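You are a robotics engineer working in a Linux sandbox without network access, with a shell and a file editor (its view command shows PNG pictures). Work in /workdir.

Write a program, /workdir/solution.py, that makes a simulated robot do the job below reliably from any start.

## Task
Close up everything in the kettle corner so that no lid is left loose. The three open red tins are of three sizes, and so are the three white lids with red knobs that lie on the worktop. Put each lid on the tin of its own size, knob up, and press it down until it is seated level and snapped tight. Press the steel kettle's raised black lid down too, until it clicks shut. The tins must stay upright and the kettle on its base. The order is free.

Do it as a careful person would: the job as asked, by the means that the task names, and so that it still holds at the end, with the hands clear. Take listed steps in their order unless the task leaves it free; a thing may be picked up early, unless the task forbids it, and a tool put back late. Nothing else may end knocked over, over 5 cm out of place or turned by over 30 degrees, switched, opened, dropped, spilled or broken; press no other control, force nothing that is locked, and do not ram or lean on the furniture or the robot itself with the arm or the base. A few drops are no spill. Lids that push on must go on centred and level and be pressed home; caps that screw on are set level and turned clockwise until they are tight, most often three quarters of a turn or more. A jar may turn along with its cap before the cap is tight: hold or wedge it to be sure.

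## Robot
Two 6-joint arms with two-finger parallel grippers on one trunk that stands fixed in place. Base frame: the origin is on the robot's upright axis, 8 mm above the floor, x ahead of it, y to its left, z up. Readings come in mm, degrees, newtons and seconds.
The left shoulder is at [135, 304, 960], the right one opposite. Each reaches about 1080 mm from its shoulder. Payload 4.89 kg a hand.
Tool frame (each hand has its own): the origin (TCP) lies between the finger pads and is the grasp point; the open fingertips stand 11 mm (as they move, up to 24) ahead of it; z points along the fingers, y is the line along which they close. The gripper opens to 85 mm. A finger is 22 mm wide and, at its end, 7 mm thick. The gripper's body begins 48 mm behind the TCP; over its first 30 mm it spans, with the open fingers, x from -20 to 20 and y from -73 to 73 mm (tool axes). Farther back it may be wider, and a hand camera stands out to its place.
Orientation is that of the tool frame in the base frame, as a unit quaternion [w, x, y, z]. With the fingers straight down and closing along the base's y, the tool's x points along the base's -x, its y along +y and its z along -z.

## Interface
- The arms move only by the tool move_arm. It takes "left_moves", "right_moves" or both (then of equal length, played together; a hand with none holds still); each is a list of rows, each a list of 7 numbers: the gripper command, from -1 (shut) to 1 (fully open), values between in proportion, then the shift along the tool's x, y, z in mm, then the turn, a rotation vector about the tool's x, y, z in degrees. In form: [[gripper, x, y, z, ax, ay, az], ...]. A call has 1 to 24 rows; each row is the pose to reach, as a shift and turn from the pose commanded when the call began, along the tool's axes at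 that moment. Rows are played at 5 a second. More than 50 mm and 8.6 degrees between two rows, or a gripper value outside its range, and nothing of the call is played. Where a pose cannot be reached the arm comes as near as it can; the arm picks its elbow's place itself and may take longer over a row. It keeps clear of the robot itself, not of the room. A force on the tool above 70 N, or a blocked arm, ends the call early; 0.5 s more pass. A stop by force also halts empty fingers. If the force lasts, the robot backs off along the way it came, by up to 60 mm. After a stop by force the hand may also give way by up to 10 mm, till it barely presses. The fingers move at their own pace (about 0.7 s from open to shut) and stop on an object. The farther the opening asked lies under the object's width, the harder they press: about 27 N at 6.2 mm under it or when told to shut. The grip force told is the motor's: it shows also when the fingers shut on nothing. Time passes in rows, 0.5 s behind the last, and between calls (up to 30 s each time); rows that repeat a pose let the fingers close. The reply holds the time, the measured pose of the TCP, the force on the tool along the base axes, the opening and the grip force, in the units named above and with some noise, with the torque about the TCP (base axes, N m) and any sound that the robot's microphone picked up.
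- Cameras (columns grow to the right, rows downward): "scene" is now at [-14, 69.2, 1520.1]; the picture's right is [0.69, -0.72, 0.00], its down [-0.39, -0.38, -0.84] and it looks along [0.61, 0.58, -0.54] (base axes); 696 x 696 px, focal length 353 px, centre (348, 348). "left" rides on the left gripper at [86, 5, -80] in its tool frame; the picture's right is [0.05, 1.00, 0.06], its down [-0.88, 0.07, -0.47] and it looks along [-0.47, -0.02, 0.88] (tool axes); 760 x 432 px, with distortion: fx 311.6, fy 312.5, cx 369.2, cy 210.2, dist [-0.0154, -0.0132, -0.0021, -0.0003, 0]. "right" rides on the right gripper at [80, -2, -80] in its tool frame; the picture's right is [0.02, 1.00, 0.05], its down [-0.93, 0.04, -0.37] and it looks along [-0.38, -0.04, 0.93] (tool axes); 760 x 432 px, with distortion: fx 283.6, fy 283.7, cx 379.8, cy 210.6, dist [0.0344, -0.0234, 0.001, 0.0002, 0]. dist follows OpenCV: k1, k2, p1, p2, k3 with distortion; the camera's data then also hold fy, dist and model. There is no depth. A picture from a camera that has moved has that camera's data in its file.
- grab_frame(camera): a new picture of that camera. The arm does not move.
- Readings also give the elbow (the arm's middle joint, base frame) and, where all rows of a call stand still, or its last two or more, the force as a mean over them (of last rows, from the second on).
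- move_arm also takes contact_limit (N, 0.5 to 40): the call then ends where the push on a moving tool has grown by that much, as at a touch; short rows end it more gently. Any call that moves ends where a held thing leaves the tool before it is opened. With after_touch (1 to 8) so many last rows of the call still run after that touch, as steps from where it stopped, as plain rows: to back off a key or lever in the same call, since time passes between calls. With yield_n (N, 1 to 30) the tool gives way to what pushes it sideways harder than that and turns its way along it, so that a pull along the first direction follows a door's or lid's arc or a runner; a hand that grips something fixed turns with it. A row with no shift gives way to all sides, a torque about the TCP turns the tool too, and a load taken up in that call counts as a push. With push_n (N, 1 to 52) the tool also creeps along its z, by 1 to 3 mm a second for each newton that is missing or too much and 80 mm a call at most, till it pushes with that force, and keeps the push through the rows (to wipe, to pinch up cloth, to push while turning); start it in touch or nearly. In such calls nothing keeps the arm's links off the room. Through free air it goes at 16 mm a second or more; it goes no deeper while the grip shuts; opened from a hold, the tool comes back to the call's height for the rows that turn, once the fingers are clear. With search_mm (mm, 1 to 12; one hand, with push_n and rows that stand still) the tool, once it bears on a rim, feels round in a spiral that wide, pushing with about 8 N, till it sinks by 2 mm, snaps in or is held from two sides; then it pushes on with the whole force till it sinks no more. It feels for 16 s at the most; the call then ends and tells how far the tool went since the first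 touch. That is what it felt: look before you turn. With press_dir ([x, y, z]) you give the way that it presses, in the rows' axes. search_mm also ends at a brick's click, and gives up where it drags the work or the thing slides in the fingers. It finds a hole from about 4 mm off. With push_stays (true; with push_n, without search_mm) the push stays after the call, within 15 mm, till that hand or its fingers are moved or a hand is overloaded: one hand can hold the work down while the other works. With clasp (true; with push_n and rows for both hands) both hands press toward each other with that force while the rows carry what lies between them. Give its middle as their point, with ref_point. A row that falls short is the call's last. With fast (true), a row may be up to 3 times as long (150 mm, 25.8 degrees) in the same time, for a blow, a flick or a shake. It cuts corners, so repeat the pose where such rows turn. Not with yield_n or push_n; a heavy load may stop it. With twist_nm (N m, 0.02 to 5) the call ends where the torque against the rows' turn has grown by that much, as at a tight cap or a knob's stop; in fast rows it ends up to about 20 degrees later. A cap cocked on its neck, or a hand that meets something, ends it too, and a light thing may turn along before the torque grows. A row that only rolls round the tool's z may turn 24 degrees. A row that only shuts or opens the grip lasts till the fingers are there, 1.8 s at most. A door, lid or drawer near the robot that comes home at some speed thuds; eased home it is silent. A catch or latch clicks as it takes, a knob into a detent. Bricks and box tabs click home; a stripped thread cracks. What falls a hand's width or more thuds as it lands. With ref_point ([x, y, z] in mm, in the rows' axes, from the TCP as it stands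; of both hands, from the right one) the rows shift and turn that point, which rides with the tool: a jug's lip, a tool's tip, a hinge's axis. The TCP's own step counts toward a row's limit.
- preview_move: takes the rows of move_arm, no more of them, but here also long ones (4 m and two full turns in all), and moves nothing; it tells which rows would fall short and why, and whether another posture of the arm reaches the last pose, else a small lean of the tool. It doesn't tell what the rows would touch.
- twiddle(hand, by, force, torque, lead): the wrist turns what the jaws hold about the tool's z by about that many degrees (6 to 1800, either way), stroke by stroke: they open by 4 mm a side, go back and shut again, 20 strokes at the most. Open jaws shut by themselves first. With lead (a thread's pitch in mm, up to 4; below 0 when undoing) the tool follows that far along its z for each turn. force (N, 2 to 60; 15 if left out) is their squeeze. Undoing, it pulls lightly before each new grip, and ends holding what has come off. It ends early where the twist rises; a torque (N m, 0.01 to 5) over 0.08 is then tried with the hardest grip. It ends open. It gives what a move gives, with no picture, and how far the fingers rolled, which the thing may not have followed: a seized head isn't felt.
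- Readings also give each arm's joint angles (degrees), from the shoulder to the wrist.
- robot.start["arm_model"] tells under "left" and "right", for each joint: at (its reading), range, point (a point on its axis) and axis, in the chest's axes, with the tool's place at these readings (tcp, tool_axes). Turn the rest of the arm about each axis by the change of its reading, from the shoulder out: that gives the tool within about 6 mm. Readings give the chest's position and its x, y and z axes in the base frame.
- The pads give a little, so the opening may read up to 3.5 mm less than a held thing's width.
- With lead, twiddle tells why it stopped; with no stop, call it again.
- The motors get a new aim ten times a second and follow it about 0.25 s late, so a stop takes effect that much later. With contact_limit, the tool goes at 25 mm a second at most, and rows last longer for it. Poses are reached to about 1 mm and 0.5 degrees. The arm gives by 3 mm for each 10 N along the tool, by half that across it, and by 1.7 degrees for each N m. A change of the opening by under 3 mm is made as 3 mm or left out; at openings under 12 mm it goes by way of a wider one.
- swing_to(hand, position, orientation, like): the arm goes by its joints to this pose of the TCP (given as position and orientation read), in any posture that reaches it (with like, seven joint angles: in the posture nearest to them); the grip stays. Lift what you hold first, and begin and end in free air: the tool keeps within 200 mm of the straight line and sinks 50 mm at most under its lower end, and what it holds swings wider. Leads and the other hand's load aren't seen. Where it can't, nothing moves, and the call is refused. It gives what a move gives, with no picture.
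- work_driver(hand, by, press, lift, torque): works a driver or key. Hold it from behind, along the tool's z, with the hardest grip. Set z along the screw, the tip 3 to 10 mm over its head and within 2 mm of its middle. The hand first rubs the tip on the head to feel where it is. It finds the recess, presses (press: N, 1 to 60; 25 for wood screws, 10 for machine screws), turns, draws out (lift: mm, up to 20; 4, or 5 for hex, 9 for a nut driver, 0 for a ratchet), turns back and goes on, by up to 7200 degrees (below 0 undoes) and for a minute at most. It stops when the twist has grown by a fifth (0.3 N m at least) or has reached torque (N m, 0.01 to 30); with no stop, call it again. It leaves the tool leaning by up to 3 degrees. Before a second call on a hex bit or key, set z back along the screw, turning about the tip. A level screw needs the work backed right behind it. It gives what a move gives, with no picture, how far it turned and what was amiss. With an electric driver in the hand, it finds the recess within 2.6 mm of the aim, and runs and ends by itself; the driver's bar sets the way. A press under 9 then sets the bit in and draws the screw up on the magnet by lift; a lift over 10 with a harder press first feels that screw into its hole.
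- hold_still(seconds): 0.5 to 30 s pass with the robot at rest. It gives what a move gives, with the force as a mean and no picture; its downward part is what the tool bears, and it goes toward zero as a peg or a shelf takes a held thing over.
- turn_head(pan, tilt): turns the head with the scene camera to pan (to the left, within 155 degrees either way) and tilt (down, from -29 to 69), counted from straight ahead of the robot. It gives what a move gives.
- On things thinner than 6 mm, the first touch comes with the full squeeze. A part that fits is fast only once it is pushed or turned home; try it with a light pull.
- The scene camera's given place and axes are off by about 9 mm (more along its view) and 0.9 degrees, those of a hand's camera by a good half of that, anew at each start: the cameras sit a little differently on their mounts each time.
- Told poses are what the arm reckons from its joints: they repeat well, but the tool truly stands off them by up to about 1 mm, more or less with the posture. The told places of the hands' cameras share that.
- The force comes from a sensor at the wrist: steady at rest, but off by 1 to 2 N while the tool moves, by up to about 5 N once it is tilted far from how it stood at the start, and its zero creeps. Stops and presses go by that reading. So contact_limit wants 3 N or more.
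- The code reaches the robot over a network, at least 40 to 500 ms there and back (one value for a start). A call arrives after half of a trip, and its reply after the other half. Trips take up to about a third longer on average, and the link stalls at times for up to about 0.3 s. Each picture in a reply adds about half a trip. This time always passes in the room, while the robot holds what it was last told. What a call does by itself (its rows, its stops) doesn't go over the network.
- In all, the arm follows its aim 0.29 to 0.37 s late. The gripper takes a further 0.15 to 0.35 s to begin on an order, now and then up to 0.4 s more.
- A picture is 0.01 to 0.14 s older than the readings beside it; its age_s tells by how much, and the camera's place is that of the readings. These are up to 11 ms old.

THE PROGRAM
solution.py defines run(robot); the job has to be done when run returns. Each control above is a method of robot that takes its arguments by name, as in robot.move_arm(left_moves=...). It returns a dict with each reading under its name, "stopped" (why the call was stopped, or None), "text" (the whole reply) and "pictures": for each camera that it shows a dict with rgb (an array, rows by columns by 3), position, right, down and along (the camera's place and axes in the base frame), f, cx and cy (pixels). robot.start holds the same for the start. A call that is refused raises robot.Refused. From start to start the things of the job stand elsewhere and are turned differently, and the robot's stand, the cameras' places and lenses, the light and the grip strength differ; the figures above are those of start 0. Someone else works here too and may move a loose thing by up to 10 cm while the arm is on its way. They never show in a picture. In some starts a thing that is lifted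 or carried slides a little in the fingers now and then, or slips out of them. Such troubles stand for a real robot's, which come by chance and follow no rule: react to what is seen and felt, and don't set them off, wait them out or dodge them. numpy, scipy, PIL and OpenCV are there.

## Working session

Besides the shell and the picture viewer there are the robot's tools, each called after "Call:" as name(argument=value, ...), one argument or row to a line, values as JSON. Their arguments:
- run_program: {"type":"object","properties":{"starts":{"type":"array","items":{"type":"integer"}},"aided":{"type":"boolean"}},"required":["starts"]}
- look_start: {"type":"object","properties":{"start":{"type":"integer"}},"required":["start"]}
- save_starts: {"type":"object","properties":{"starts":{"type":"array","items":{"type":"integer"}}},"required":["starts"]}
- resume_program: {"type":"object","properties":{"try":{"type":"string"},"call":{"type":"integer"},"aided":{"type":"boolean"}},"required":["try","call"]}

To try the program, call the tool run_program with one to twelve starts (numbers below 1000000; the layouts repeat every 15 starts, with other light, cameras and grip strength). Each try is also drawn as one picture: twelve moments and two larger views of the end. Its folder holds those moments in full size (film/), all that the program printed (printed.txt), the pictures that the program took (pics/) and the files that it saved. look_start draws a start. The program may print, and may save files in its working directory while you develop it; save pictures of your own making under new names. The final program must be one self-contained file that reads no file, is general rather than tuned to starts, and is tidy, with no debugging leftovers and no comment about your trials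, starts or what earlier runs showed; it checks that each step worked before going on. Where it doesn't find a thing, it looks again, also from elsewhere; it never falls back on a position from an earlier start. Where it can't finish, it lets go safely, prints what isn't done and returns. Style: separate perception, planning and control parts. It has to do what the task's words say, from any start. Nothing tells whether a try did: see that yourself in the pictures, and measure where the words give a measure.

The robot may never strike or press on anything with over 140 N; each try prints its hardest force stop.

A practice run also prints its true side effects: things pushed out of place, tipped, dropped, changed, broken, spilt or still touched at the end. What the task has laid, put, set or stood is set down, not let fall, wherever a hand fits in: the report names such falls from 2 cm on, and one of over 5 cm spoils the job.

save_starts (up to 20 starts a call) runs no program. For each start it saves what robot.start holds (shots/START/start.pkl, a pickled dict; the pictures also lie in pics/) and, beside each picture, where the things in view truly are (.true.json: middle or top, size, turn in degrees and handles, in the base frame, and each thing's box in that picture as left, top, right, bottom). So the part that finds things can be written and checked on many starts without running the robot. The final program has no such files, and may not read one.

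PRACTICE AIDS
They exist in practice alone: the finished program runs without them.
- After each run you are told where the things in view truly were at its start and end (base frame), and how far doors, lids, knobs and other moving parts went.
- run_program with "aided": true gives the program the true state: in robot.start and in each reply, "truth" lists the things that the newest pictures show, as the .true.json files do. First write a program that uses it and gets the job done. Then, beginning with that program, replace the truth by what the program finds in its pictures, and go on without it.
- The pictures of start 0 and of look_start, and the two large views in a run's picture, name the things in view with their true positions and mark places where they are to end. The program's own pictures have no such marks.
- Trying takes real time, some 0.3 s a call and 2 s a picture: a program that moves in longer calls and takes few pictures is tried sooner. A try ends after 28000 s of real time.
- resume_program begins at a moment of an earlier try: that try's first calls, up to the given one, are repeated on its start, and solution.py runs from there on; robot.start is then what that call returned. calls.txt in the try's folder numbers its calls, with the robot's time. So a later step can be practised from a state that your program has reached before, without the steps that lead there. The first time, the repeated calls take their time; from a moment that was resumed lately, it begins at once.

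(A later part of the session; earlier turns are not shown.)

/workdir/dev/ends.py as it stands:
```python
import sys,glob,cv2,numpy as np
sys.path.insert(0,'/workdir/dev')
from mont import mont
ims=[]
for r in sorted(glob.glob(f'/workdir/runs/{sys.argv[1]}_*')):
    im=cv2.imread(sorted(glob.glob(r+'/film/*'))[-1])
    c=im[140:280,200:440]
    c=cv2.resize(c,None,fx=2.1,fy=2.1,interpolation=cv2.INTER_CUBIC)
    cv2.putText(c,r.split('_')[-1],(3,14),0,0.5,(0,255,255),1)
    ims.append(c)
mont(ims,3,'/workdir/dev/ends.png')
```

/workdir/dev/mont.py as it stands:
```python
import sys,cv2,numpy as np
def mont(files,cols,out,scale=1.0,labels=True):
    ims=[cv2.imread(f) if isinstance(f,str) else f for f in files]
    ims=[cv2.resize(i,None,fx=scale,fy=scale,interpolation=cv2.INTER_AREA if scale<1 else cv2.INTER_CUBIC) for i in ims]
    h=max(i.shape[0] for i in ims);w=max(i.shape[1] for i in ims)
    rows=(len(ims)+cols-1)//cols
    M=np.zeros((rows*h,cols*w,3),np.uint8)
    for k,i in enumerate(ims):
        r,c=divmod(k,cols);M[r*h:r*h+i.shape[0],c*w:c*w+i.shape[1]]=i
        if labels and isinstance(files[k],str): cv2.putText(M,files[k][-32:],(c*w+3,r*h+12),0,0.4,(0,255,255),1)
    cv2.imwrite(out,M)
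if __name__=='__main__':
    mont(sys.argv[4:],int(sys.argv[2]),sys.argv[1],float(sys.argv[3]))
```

Call:
run_program(
  starts=[530028,540034,550040,560046,570052,580058,590064,600070,610076,620082,630088,640094],
)

```text
start 530028: the program ran to its end; ended at 200 s after 103 calls; force stops 0; side effects: none; picture: runs/028_start530028/film.png
truly, at the start (base frame, mm): tea tin middle [607.0, 541.0, 959.0], turned -139.0 degrees; salt tin middle [411.0, 761.0, 951.0], turned -102.0 degrees; sugar tin middle [671.0, 396.0, 966.0], turned 131.0 degrees; kettle lid middle [636.0, 749.0, 1187.0], turned to 82.0 degrees (shut 0.0, open 82.0)
truly, at the end (base frame, mm): tea tin middle [608.0, 541.0, 959.0], turned -141.0 degrees; salt tin middle [412.0, 761.0, 951.0], turned -102.0 degrees; sugar tin middle [671.0, 396.0, 966.0], turned 131.0 degrees; kettle lid middle [685.0, 747.0, 1131.0], turned to -0.0 degrees (shut 0.0, open 82.0); sugar tin lid middle [671.0, 396.0, 1041.0], turned 179.0 degrees
truly, parts that move: kettle lid turns from 0 (shut) to 82 (open) degrees: 82 at the start, -0 to 82 on the way, -0 at the end; coffee maker lid turns from 0 (shut) to 95 (open) degrees: -0 at the start, -0 to -0 on the way, -0 at the end; kettle switch turns from 0 (shut) to 14 (open) degrees: 0 at the start, 0 to 0 on the way, 0 at the end; coffee maker switch turns from -18 (shut) to 18 (open) degrees: -18 at the start, -18 to -18 on the way, -18 at the end; top cutlery unit drawer slides from 0 (shut) to 475 (open) mm: 0 at the start, 0 to 0 on the way, 0 at the end; second cutlery unit drawer slides from 0 (shut) to 475 (open) mm: 0 at the start, 0 to 0 on the way, 0 at the end; toaster cancel button slides from 0 (shut) to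 2 (open) mm: -0 at the start, -0 to -0 on the way, -0 at the end; toaster browning dial turns from 0 (shut) to 250 (open) degrees: 100 at the start, 100 to 100 on the way, 100 at the end
Closed the kettle.
Closed the tin of about 100 mm.
Closed the tin of about 90 mm.
Closed the tin of about 80 mm.
Everything is closed.

start 540034: the program ran to its end; ended at 259 s after 123 calls; force stops 0; side effects: none; picture: runs/028_start540034/film.png
truly, at the start (base frame, mm): tea tin middle [834.0, 166.0, 958.0], turned -174.0 degrees; salt tin middle [874.0, 361.0, 951.0], turned -36.0 degrees; sugar tin middle [764.0, -204.0, 966.0], turned -86.0 degrees; kettle lid middle [1008.0, 154.0, 1187.0], turned to 82.0 degrees (shut 0.0, open 82.0)
truly, at the end (base frame, mm): tea tin middle [833.0, 166.0, 958.0], turned -174.0 degrees; salt tin middle [874.0, 360.0, 951.0], turned -36.0 degrees; sugar tin middle [763.0, -204.0, 966.0], turned -86.0 degrees; kettle lid middle [1042.0, 118.0, 1131.0], turned to -0.0 degrees (shut 0.0, open 82.0)
truly, parts that move: kettle lid turns from 0 (shut) to 82 (open) degrees: 82 at the start, -0 to 82 on the way, -0 at the end; kettle switch turns from 0 (shut) to 14 (open) degrees: 0 at the start, 0 to 0 on the way, 0 at the end; top cutlery unit drawer slides from 0 (shut) to 475 (open) mm: 0 at the start, 0 to 0 on the way, 0 at the end; coffee maker lid turns from 0 (shut) to 95 (open) degrees: -0 at the start, -0 to -0 on the way, -0 at the end; coffee maker switch turns from -18 (shut) to 18 (open) degrees: -18 at the start, -18 to -18 on the way, -18 at the end; second cutlery unit drawer slides from 0 (shut) to 475 (open) mm: 0 at the start, 0 to 0 on the way, 0 at the end; toaster browning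 dial turns from 0 (shut) to 250 (open) degrees: 100 at the start, 100 to 100 on the way, 100 at the end; toaster lever slides from 0 (shut) to 72 (open) mm: -0 at the start, -0 to -0 on the way, -0 at the end
Closed the kettle.
Closed the tin of about 100 mm.
Closed the tin of about 90 mm.
Closed the tin of about 80 mm.
Everything is closed.

start 550040: the program ran to its end; ended at 221 s after 102 calls; force stops 0; side effects: none; picture: runs/028_start550040/film.png
truly, at the start (base frame, mm): tea tin middle [587.0, -546.0, 956.0], turned 149.0 degrees; salt tin middle [719.0, -337.0, 948.0], turned -56.0 degrees; sugar tin middle [408.0, -673.0, 963.0], turned -45.0 degrees; kettle lid middle [718.0, -658.0, 1184.0], turned to 82.0 degrees (shut 0.0, open 82.0); sugar tin lid middle [452.0, -511.0, 917.0], turned 155.0 degrees
truly, at the end (base frame, mm): tea tin middle [585.0, -545.0, 956.0], turned 146.0 degrees; salt tin middle [719.0, -337.0, 948.0], turned -56.0 degrees; sugar tin middle [409.0, -673.0, 963.0], turned -46.0 degrees; kettle lid middle [716.0, -707.0, 1128.0], turned to -0.0 degrees (shut 0.0, open 82.0); tea tin lid middle [585.0, -545.0, 1023.0], turned 113.0 degrees
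truly, parts that move: kettle lid turns from 0 (shut) to 82 (open) degrees: 82 at the start, -0 to 82 on the way, -0 at the end; coffee maker lid turns from 0 (shut) to 95 (open) degrees: -0 at the start, -0 to -0 on the way, -0 at the end; front right hob knob turns from 0 (shut) to 180 (open) degrees: 0 at the start, 0 to 0 on the way, 0 at the end; kettle switch turns from 0 (shut) to 14 (open) degrees: 0 at the start, 0 to 0 on the way, 0 at the end; coffee maker switch turns from -18 (shut) to 18 (open) degrees: -18 at the start, -18 to -18 on the way, -18 at the end; top cutlery unit drawer slides from 0 (shut) to 475 (open) mm: 0 at the start, 0 to 0 on the way, 0 at the end; second cutlery unit drawer slides from 0 (shut) to 475 (open) mm: 0 at the start, 0 to 0 on the way, 0 at the end; back right hob knob turns from 0 (shut) to 180 (open) degrees: 0 at the start, 0 to 0 on the way, 0 at the end
Closed the kettle.
Closed the tin of about 100 mm.
Closed the tin of about 90 mm.
Closed the tin of about 80 mm.
Everything is closed.

start 560046: the program ran to its end; ended at 252 s after 119 calls; force stops 0; side effects: none; picture: runs/028_start560046/film.png
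truly, at the start (base frame, mm): tea tin middle [845.0, -126.0, 969.0], turned 179.0 degrees; salt tin middle [872.0, 95.0, 962.0], turned 104.0 degrees; sugar tin middle [729.0, -422.0, 977.0], turned -41.0 degrees; kettle lid middle [1017.0, -159.0, 1198.0], turned to 82.0 degrees (shut 0.0, open 82.0)
truly, at the end (base frame, mm): tea tin middle [844.0, -126.0, 969.0], turned 179.0 degrees; salt tin middle [872.0, 95.0, 962.0], turned 104.0 degrees; sugar tin middle [729.0, -422.0, 977.0], turned -42.0 degrees; kettle lid middle [1046.0, -198.0, 1142.0], turned to -0.0 degrees (shut 0.0, open 82.0)
truly, parts that move: kettle lid turns from 0 (shut) to 82 (open) degrees: 82 at the start, -0 to 82 on the way, -0 at the end; coffee maker lid turns from 0 (shut) to 95 (open) degrees: -0 at the start, -0 to -0 on the way, -0 at the end; kettle switch turns from 0 (shut) to 14 (open) degrees: 0 at the start, 0 to 0 on the way, 0 at the end; top cutlery unit drawer slides from 0 (shut) to 475 (open) mm: 0 at the start, 0 to 0 on the way, 0 at the end; coffee maker switch turns from -18 (shut) to 18 (open) degrees: -18 at the start, -18 to -18 on the way, -18 at the end; second cutlery unit drawer slides from 0 (shut) to 475 (open) mm: 0 at the start, 0 to 0 on the way, 0 at the end; front right hob knob turns from 0 (shut) to 180 (open) degrees: 0 at the start, 0 to 0 on the way, 0 at the end; back right hob knob turns from 0 (shut) to 180 (open) degrees: 0 at the start, 0 to 0 on the way, 0 at the end
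Closed the kettle.
Closed the tin of about 100 mm.
Closed the tin of about 90 mm.
Closed the tin of about 80 mm.
Everything is closed.

start 570052: the program ran to its end; ended at 263 s after 119 calls; force stops 0; side effects: none; picture: runs/028_start570052/film.png
truly, at the start (base frame, mm): tea tin middle [824.0, -39.0, 970.0], turned 179.0 degrees; salt tin middle [826.0, 204.0, 962.0], turned 137.0 degrees; sugar tin middle [701.0, -258.0, 977.0], turned -50.0 degrees; kettle lid middle [996.0, -72.0, 1198.0], turned to 82.0 degrees (shut 0.0, open 82.0)
truly, at the end (base frame, mm): tea tin middle [823.0, -39.0, 970.0], turned 179.0 degrees; salt tin middle [825.0, 203.0, 962.0], turned 137.0 degrees; sugar tin middle [701.0, -258.0, 977.0], turned -50.0 degrees; kettle lid middle [1025.0, -111.0, 1142.0], turned to -0.0 degrees (shut 0.0, open 82.0)
truly, parts that move: kettle lid turns from 0 (shut) to 82 (open) degrees: 82 at the start, -0 to 82 on the way, -0 at the end; coffee maker lid turns from 0 (shut) to 95 (open) degrees: -0 at the start, -0 to -0 on the way, -0 at the end; kettle switch turns from 0 (shut) to 14 (open) degrees: 0 at the start, 0 to 0 on the way, 0 at the end; top cutlery unit drawer slides from 0 (shut) to 475 (open) mm: 0 at the start, 0 to 0 on the way, 0 at the end; coffee maker switch turns from -18 (shut) to 18 (open) degrees: -18 at the start, -18 to -18 on the way, -18 at the end; second cutlery unit drawer slides from 0 (shut) to 475 (open) mm: 0 at the start, 0 to 0 on the way, 0 at the end; front right hob knob turns from 0 (shut) to 180 (open) degrees: 0 at the start, 0 to 0 on the way, 0 at the end; back right hob knob turns from 0 (shut) to 180 (open) degrees: 0 at the start, 0 to 0 on the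 way, 0 at the end
Closed the kettle.
Closed the tin of about 100 mm.
Closed the tin of about 90 mm.
Closed the tin of about 80 mm.
Everything is closed.

start 580058: the program ran to its end; ended at 274 s after 122 calls; force stops 0; side effects: none; picture: runs/028_start580058/film.png
truly, at the start (base frame, mm): tea tin middle [807.0, -156.0, 968.0], turned -2.0 degrees; salt tin middle [684.0, 112.0, 961.0], turned 88.0 degrees; sugar tin middle [722.0, -300.0, 976.0], turned 88.0 degrees; kettle lid middle [985.0, -154.0, 1197.0], turned to 82.0 degrees (shut 0.0, open 82.0)
truly, at the end (base frame, mm): tea tin middle [806.0, -156.0, 968.0], turned -3.0 degrees; salt tin middle [684.0, 112.0, 961.0], turned 88.0 degrees; sugar tin middle [722.0, -300.0, 976.0], turned 88.0 degrees; kettle lid middle [1010.0, -195.0, 1141.0], turned to -0.0 degrees (shut 0.0, open 82.0)
truly, parts that move: kettle lid turns from 0 (shut) to 82 (open) degrees: 82 at the start, -0 to 82 on the way, -0 at the end; coffee maker lid turns from 0 (shut) to 95 (open) degrees: -0 at the start, -0 to -0 on the way, -0 at the end; kettle switch turns from 0 (shut) to 14 (open) degrees: 0 at the start, 0 to 0 on the way, 0 at the end; coffee maker switch turns from -18 (shut) to 18 (open) degrees: -18 at the start, -18 to -18 on the way, -18 at the end; top cutlery unit drawer slides from 0 (shut) to 475 (open) mm: 0 at the start, 0 to 0 on the way, 0 at the end; second cutlery unit drawer slides from 0 (shut) to 475 (open) mm: 0 at the start, 0 to 0 on the way, 0 at the end; front right hob knob turns from 0 (shut) to 180 (open) degrees: 0 at the start, 0 to 0 on the way, 0 at the end; back right hob knob turns from 0 (shut) to 180 (open) degrees: 0 at the start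, 0 to 0 on the way, 0 at the end
Closed the kettle.
Closed the tin of about 100 mm.
Closed the tin of about 90 mm.
Closed the tin of about 80 mm.
Everything is closed.

start 590064: the program ran to its end; ended at 231 s after 118 calls; force stops 0; side effects: none; picture: runs/028_start590064/film.png
truly, at the start (base frame, mm): tea tin middle [804.0, 17.0, 964.0], turned 177.0 degrees; salt tin middle [813.0, 167.0, 956.0], turned 36.0 degrees; sugar tin middle [699.0, -393.0, 971.0], turned -159.0 degrees; kettle lid middle [982.0, -72.0, 1192.0], turned to 82.0 degrees (shut 0.0, open 82.0)
truly, at the end (base frame, mm): tea tin middle [803.0, 17.0, 964.0], turned 177.0 degrees; salt tin middle [813.0, 167.0, 956.0], turned 36.0 degrees; sugar tin middle [698.0, -393.0, 971.0], turned -159.0 degrees; kettle lid middle [1011.0, -111.0, 1136.0], turned to -0.0 degrees (shut 0.0, open 82.0)
truly, parts that move: kettle lid turns from 0 (shut) to 82 (open) degrees: 82 at the start, -0 to 82 on the way, -0 at the end; coffee maker lid turns from 0 (shut) to 95 (open) degrees: -0 at the start, -0 to -0 on the way, -0 at the end; kettle switch turns from 0 (shut) to 14 (open) degrees: 0 at the start, 0 to 0 on the way, 0 at the end; top cutlery unit drawer slides from 0 (shut) to 475 (open) mm: 0 at the start, 0 to 0 on the way, 0 at the end; coffee maker switch turns from -18 (shut) to 18 (open) degrees: -18 at the start, -18 to -18 on the way, -18 at the end; second cutlery unit drawer slides from 0 (shut) to 475 (open) mm: 0 at the start, 0 to 0 on the way, 0 at the end; toaster browning dial turns from 0 (shut) to 250 (open) degrees: 100 at the start, 100 to 100 on the way, 100 at the end; toaster lever slides from 0 (shut) to 72 (open) mm: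 -0 at the start, -0 to -0 on the way, -0 at the end
Closed the kettle.
Closed the tin of about 100 mm.
Closed the tin of about 90 mm.
Closed the tin of about 80 mm.
Everything is closed.

start 600070: the program ran to its end; ended at 288 s after 132 calls; force stops 0; side effects: none; picture: runs/028_start600070/film.png
truly, at the start (base frame, mm): tea tin middle [808.0, -90.0, 958.0], turned 166.0 degrees; salt tin middle [901.0, 126.0, 950.0], turned -95.0 degrees; sugar tin middle [698.0, -419.0, 965.0], turned -76.0 degrees; kettle lid middle [987.0, -103.0, 1186.0], turned to 82.0 degrees (shut 0.0, open 82.0)
truly, at the end (base frame, mm): tea tin middle [807.0, -90.0, 958.0], turned 166.0 degrees; salt tin middle [861.0, 113.0, 950.0], turned -96.0 degrees; sugar tin middle [698.0, -419.0, 965.0], turned -76.0 degrees; kettle lid middle [1012.0, -145.0, 1130.0], turned to -0.0 degrees (shut 0.0, open 82.0)
truly, parts that move: kettle lid turns from 0 (shut) to 82 (open) degrees: 82 at the start, -0 to 82 on the way, -0 at the end; coffee maker lid turns from 0 (shut) to 95 (open) degrees: -0 at the start, -0 to -0 on the way, -0 at the end; kettle switch turns from 0 (shut) to 14 (open) degrees: 0 at the start, 0 to 0 on the way, 0 at the end; top cutlery unit drawer slides from 0 (shut) to 475 (open) mm: 0 at the start, 0 to 0 on the way, 0 at the end; coffee maker switch turns from -18 (shut) to 18 (open) degrees: -18 at the start, -18 to -18 on the way, -18 at the end; second cutlery unit drawer slides from 0 (shut) to 475 (open) mm: 0 at the start, 0 to 0 on the way, 0 at the end; toaster cancel button slides from 0 (shut) to 2 (open) mm: -0 at the start, -0 to -0 on the way, -0 at the end; toaster browning dial turns from 0 (shut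) to 250 (open) degrees: 100 at the start, 100 to 100 on the way, 100 at the end
Closed the kettle.
Closed the tin of about 100 mm.
Closed the tin of about 90 mm.
Closed the tin of about 80 mm.
Everything is closed.

start 610076: the program ran to its end; ended at 191 s after 104 calls; force stops 0; side effects: none; picture: runs/028_start610076/film.png
truly, at the start (base frame, mm): tea tin middle [311.0, 689.0, 967.0], turned 52.0 degrees; salt tin middle [437.0, 789.0, 960.0], turned 132.0 degrees; sugar tin middle [640.0, 341.0, 975.0], turned 5.0 degrees; kettle lid middle [682.0, 718.0, 1196.0], turned to 82.0 degrees (shut 0.0, open 82.0)
truly, at the end (base frame, mm): tea tin middle [313.0, 690.0, 967.0], turned 52.0 degrees; salt tin middle [438.0, 790.0, 960.0], turned 132.0 degrees; sugar tin middle [641.0, 342.0, 975.0], turned 5.0 degrees; kettle lid middle [730.0, 713.0, 1140.0], turned to -0.0 degrees (shut 0.0, open 82.0); sugar tin lid middle [641.0, 342.0, 1049.0], turned -95.0 degrees
truly, parts that move: kettle lid turns from 0 (shut) to 82 (open) degrees: 82 at the start, -0 to 82 on the way, -0 at the end; front right hob knob turns from 0 (shut) to 180 (open) degrees: 0 at the start, 0 to 0 on the way, 0 at the end; coffee maker lid turns from 0 (shut) to 95 (open) degrees: -0 at the start, -0 to -0 on the way, -0 at the end; kettle switch turns from 0 (shut) to 14 (open) degrees: 0 at the start, 0 to 0 on the way, 0 at the end; coffee maker switch turns from -18 (shut) to 18 (open) degrees: -18 at the start, -18 to -18 on the way, -18 at the end; top cutlery unit drawer slides from 0 (shut) to 475 (open) mm: 0 at the start, 0 to 0 on the way, 0 at the end; second cutlery unit drawer slides from 0 (shut) to 475 (open) mm: 0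 at the start, 0 to 0 on the way, 0 at the end; toaster cancel button slides from 0 (shut) to 2 (open) mm: -0 at the start, -0 to -0 on the way, -0 at the end
Closed the kettle.
Closed the tin of about 100 mm.
Closed the tin of about 90 mm.
Closed the tin of about 80 mm.
Everything is closed.

start 620082: the program ran to its end; ended at 257 s after 120 calls; force stops 0; side effects: none; picture: runs/028_start620082/film.png
truly, at the start (base frame, mm): tea tin middle [806.0, -38.0, 963.0], turned -167.0 degrees; salt tin middle [831.0, 138.0, 955.0], turned -53.0 degrees; sugar tin middle [709.0, -276.0, 970.0], turned -6.0 degrees; kettle lid middle [986.0, -47.0, 1191.0], turned to 82.0 degrees (shut 0.0, open 82.0)
truly, at the end (base frame, mm): tea tin middle [806.0, -38.0, 963.0], turned -167.0 degrees; salt tin middle [830.0, 138.0, 955.0], turned -52.0 degrees; sugar tin middle [709.0, -276.0, 970.0], turned -6.0 degrees; kettle lid middle [1015.0, -86.0, 1135.0], turned to -0.0 degrees (shut 0.0, open 82.0)
truly, parts that move: kettle lid turns from 0 (shut) to 82 (open) degrees: 82 at the start, -0 to 82 on the way, -0 at the end; kettle switch turns from 0 (shut) to 14 (open) degrees: 0 at the start, 0 to 0 on the way, 0 at the end; top cutlery unit drawer slides from 0 (shut) to 475 (open) mm: 0 at the start, 0 to 0 on the way, 0 at the end; coffee maker lid turns from 0 (shut) to 95 (open) degrees: -0 at the start, -0 to -0 on the way, -0 at the end; coffee maker switch turns from -18 (shut) to 18 (open) degrees: -18 at the start, -18 to -18 on the way, -18 at the end; second cutlery unit drawer slides from 0 (shut) to 475 (open) mm: 0 at the start, 0 to 0 on the way, 0 at the end; toaster cancel button slides from 0 (shut) to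 2 (open) mm: -0 at the start, -0 to -0 on the way, -0 at the end; front right hob knob turns from 0 (shut) to 180 (open) degrees: 0 at the start, 0 to 0 on the way, 0 at the end
Closed the kettle.
Closed the tin of about 100 mm.
Closed the tin of about 90 mm.
Closed the tin of about 80 mm.
Everything is closed.

start 630088: the program ran to its end; ended at 238 s after 119 calls; force stops 0; side effects: none; picture: runs/028_start630088/film.png
truly, at the start (base frame, mm): tea tin middle [815.0, -96.0, 968.0], turned 175.0 degrees; salt tin middle [827.0, 128.0, 960.0], turned -101.0 degrees; sugar tin middle [625.0, -410.0, 975.0], turned -11.0 degrees; kettle lid middle [984.0, -141.0, 1196.0], turned to 82.0 degrees (shut 0.0, open 82.0)
truly, at the end (base frame, mm): tea tin middle [814.0, -96.0, 968.0], turned 175.0 degrees; salt tin middle [827.0, 129.0, 960.0], turned -101.0 degrees; sugar tin middle [625.0, -410.0, 975.0], turned -11.0 degrees; kettle lid middle [1010.0, -182.0, 1140.0], turned to -0.0 degrees (shut 0.0, open 82.0); sugar tin lid middle [625.0, -410.0, 1049.0], turned -144.0 degrees
truly, parts that move: kettle lid turns from 0 (shut) to 82 (open) degrees: 82 at the start, -0 to 82 on the way, -0 at the end; coffee maker lid turns from 0 (shut) to 95 (open) degrees: -0 at the start, -0 to -0 on the way, -0 at the end; kettle switch turns from 0 (shut) to 14 (open) degrees: 0 at the start, 0 to 0 on the way, 0 at the end; top cutlery unit drawer slides from 0 (shut) to 475 (open) mm: 0 at the start, 0 to 0 on the way, 0 at the end; coffee maker switch turns from -18 (shut) to 18 (open) degrees: -18 at the start, -18 to -18 on the way, -18 at the end; second cutlery unit drawer slides from 0 (shut) to 475 (open) mm: 0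 at the start, 0 to 0 on the way, 0 at the end; toaster browning dial turns from 0 (shut) to 250 (open) degrees: 100 at the start, 100 to 100 on the way, 100 at the end; front right hob knob turns from 0 (shut) to 180 (open) degrees: 0 at the start, 0 to 0 on the way, 0 at the end
Closed the kettle.
Closed the tin of about 100 mm.
Closed the tin of about 90 mm.
Closed the tin of about 80 mm.
Everything is closed.

start 640094: the program ran to its end; ended at 248 s after 121 calls; force stops 0; side effects: none; picture: runs/028_start640094/film.png
truly, at the start (base frame, mm): tea tin middle [817.0, -77.0, 965.0], turned 177.0 degrees; salt tin middle [667.0, 145.0, 957.0], turned 67.0 degrees; sugar tin middle [719.0, -335.0, 972.0], turned -88.0 degrees; kettle lid middle [988.0, -116.0, 1193.0], turned to 82.0 degrees (shut 0.0, open 82.0)
truly, at the end (base frame, mm): tea tin middle [817.0, -77.0, 965.0], turned 177.0 degrees; salt tin middle [667.0, 145.0, 957.0], turned 67.0 degrees; sugar tin middle [719.0, -334.0, 972.0], turned -88.0 degrees; kettle lid middle [1015.0, -156.0, 1137.0], turned to -0.0 degrees (shut 0.0, open 82.0)
truly, parts that move: kettle lid turns from 0 (shut) to 82 (open) degrees: 82 at the start, -0 to 82 on the way, -0 at the end; kettle switch turns from 0 (shut) to 14 (open) degrees: 0 at the start, 0 to 0 on the way, 0 at the end; coffee maker lid turns from 0 (shut) to 95 (open) degrees: -0 at the start, -0 to -0 on the way, -0 at the end; coffee maker switch turns from -18 (shut) to 18 (open) degrees: -18 at the start, -18 to -18 on the way, -18 at the end; top cutlery unit drawer slides from 0 (shut) to 475 (open) mm: 0 at the start, 0 to 0 on the way, 0 at the end; second cutlery unit drawer slides from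 0 (shut) to 475 (open) mm: 0 at the start, 0 to 0 on the way, 0 at the end; toaster cancel button slides from 0 (shut) to 2 (open) mm: -0 at the start, -0 to -0 on the way, -0 at the end; front right hob knob turns from 0 (shut) to 180 (open) degrees: 0 at the start, 0 to 0 on the way, 0 at the end
Closed the kettle.
Closed the tin of about 100 mm.
Closed the tin of about 90 mm.
Closed the tin of about 80 mm.
Everything is closed.
```

```bash
cd /workdir; sed -i 's/fx=2.1,fy=2.1/fx=1.8,fy=1.8/' dev/ends.py; python3 dev/ends.py '02[78]'; cmp solution.py runs/028_start640094/solution.py && echo same
```

```text
same
```

View /workdir/dev/ends.png

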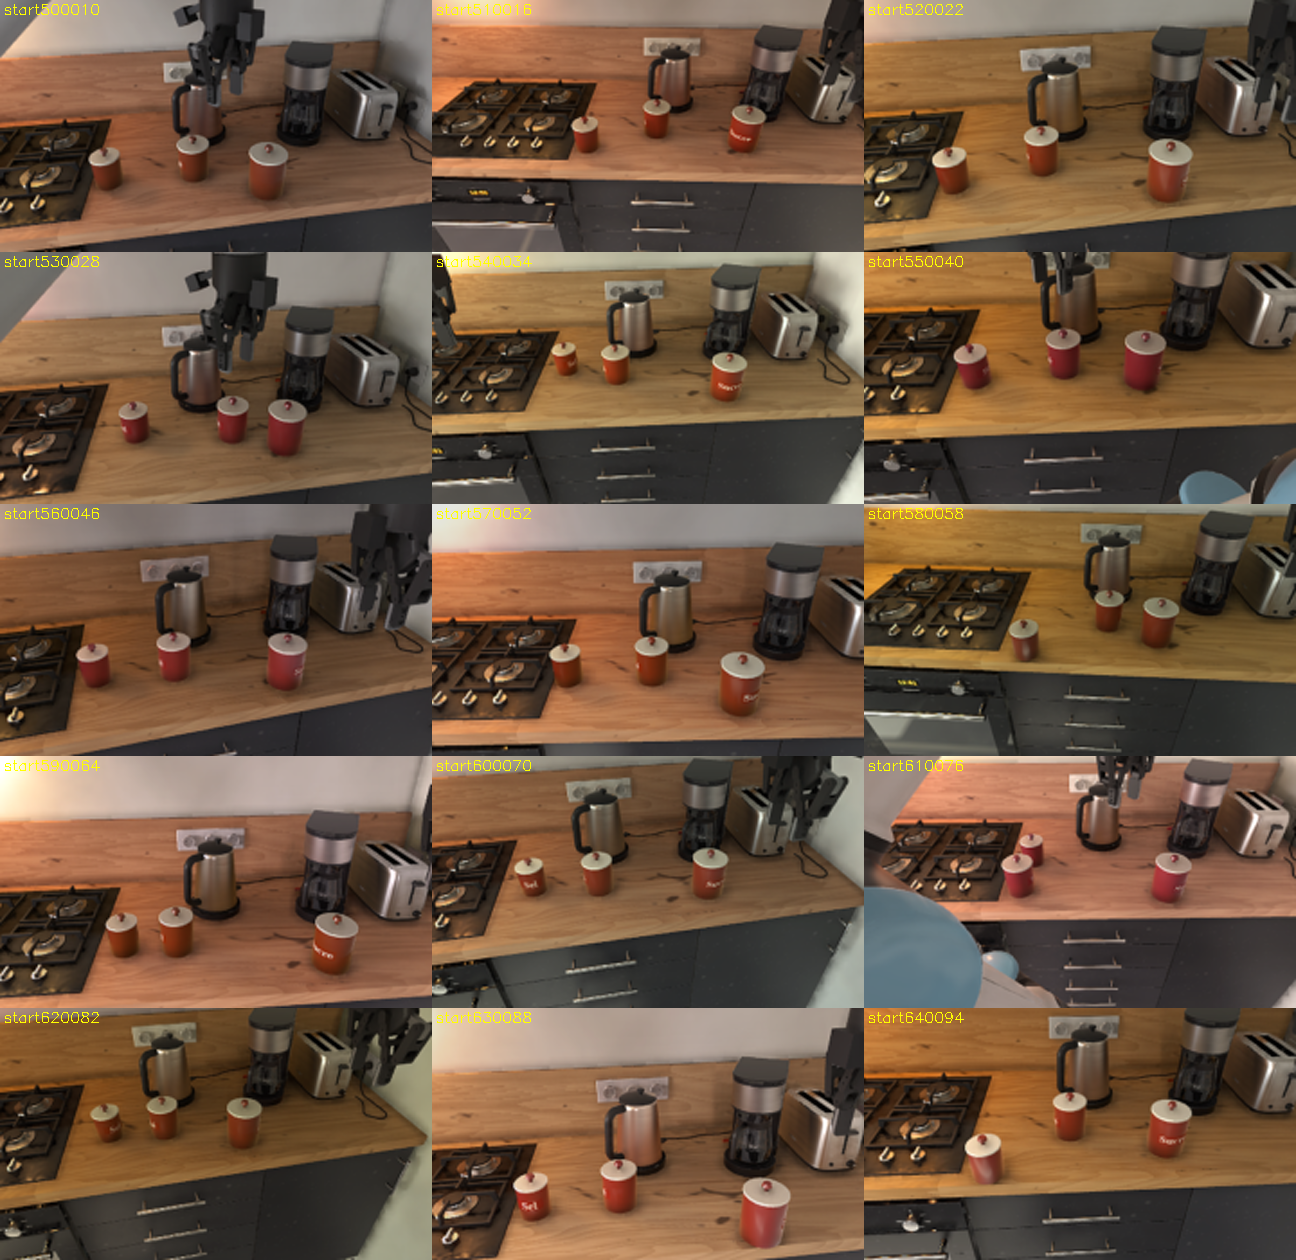

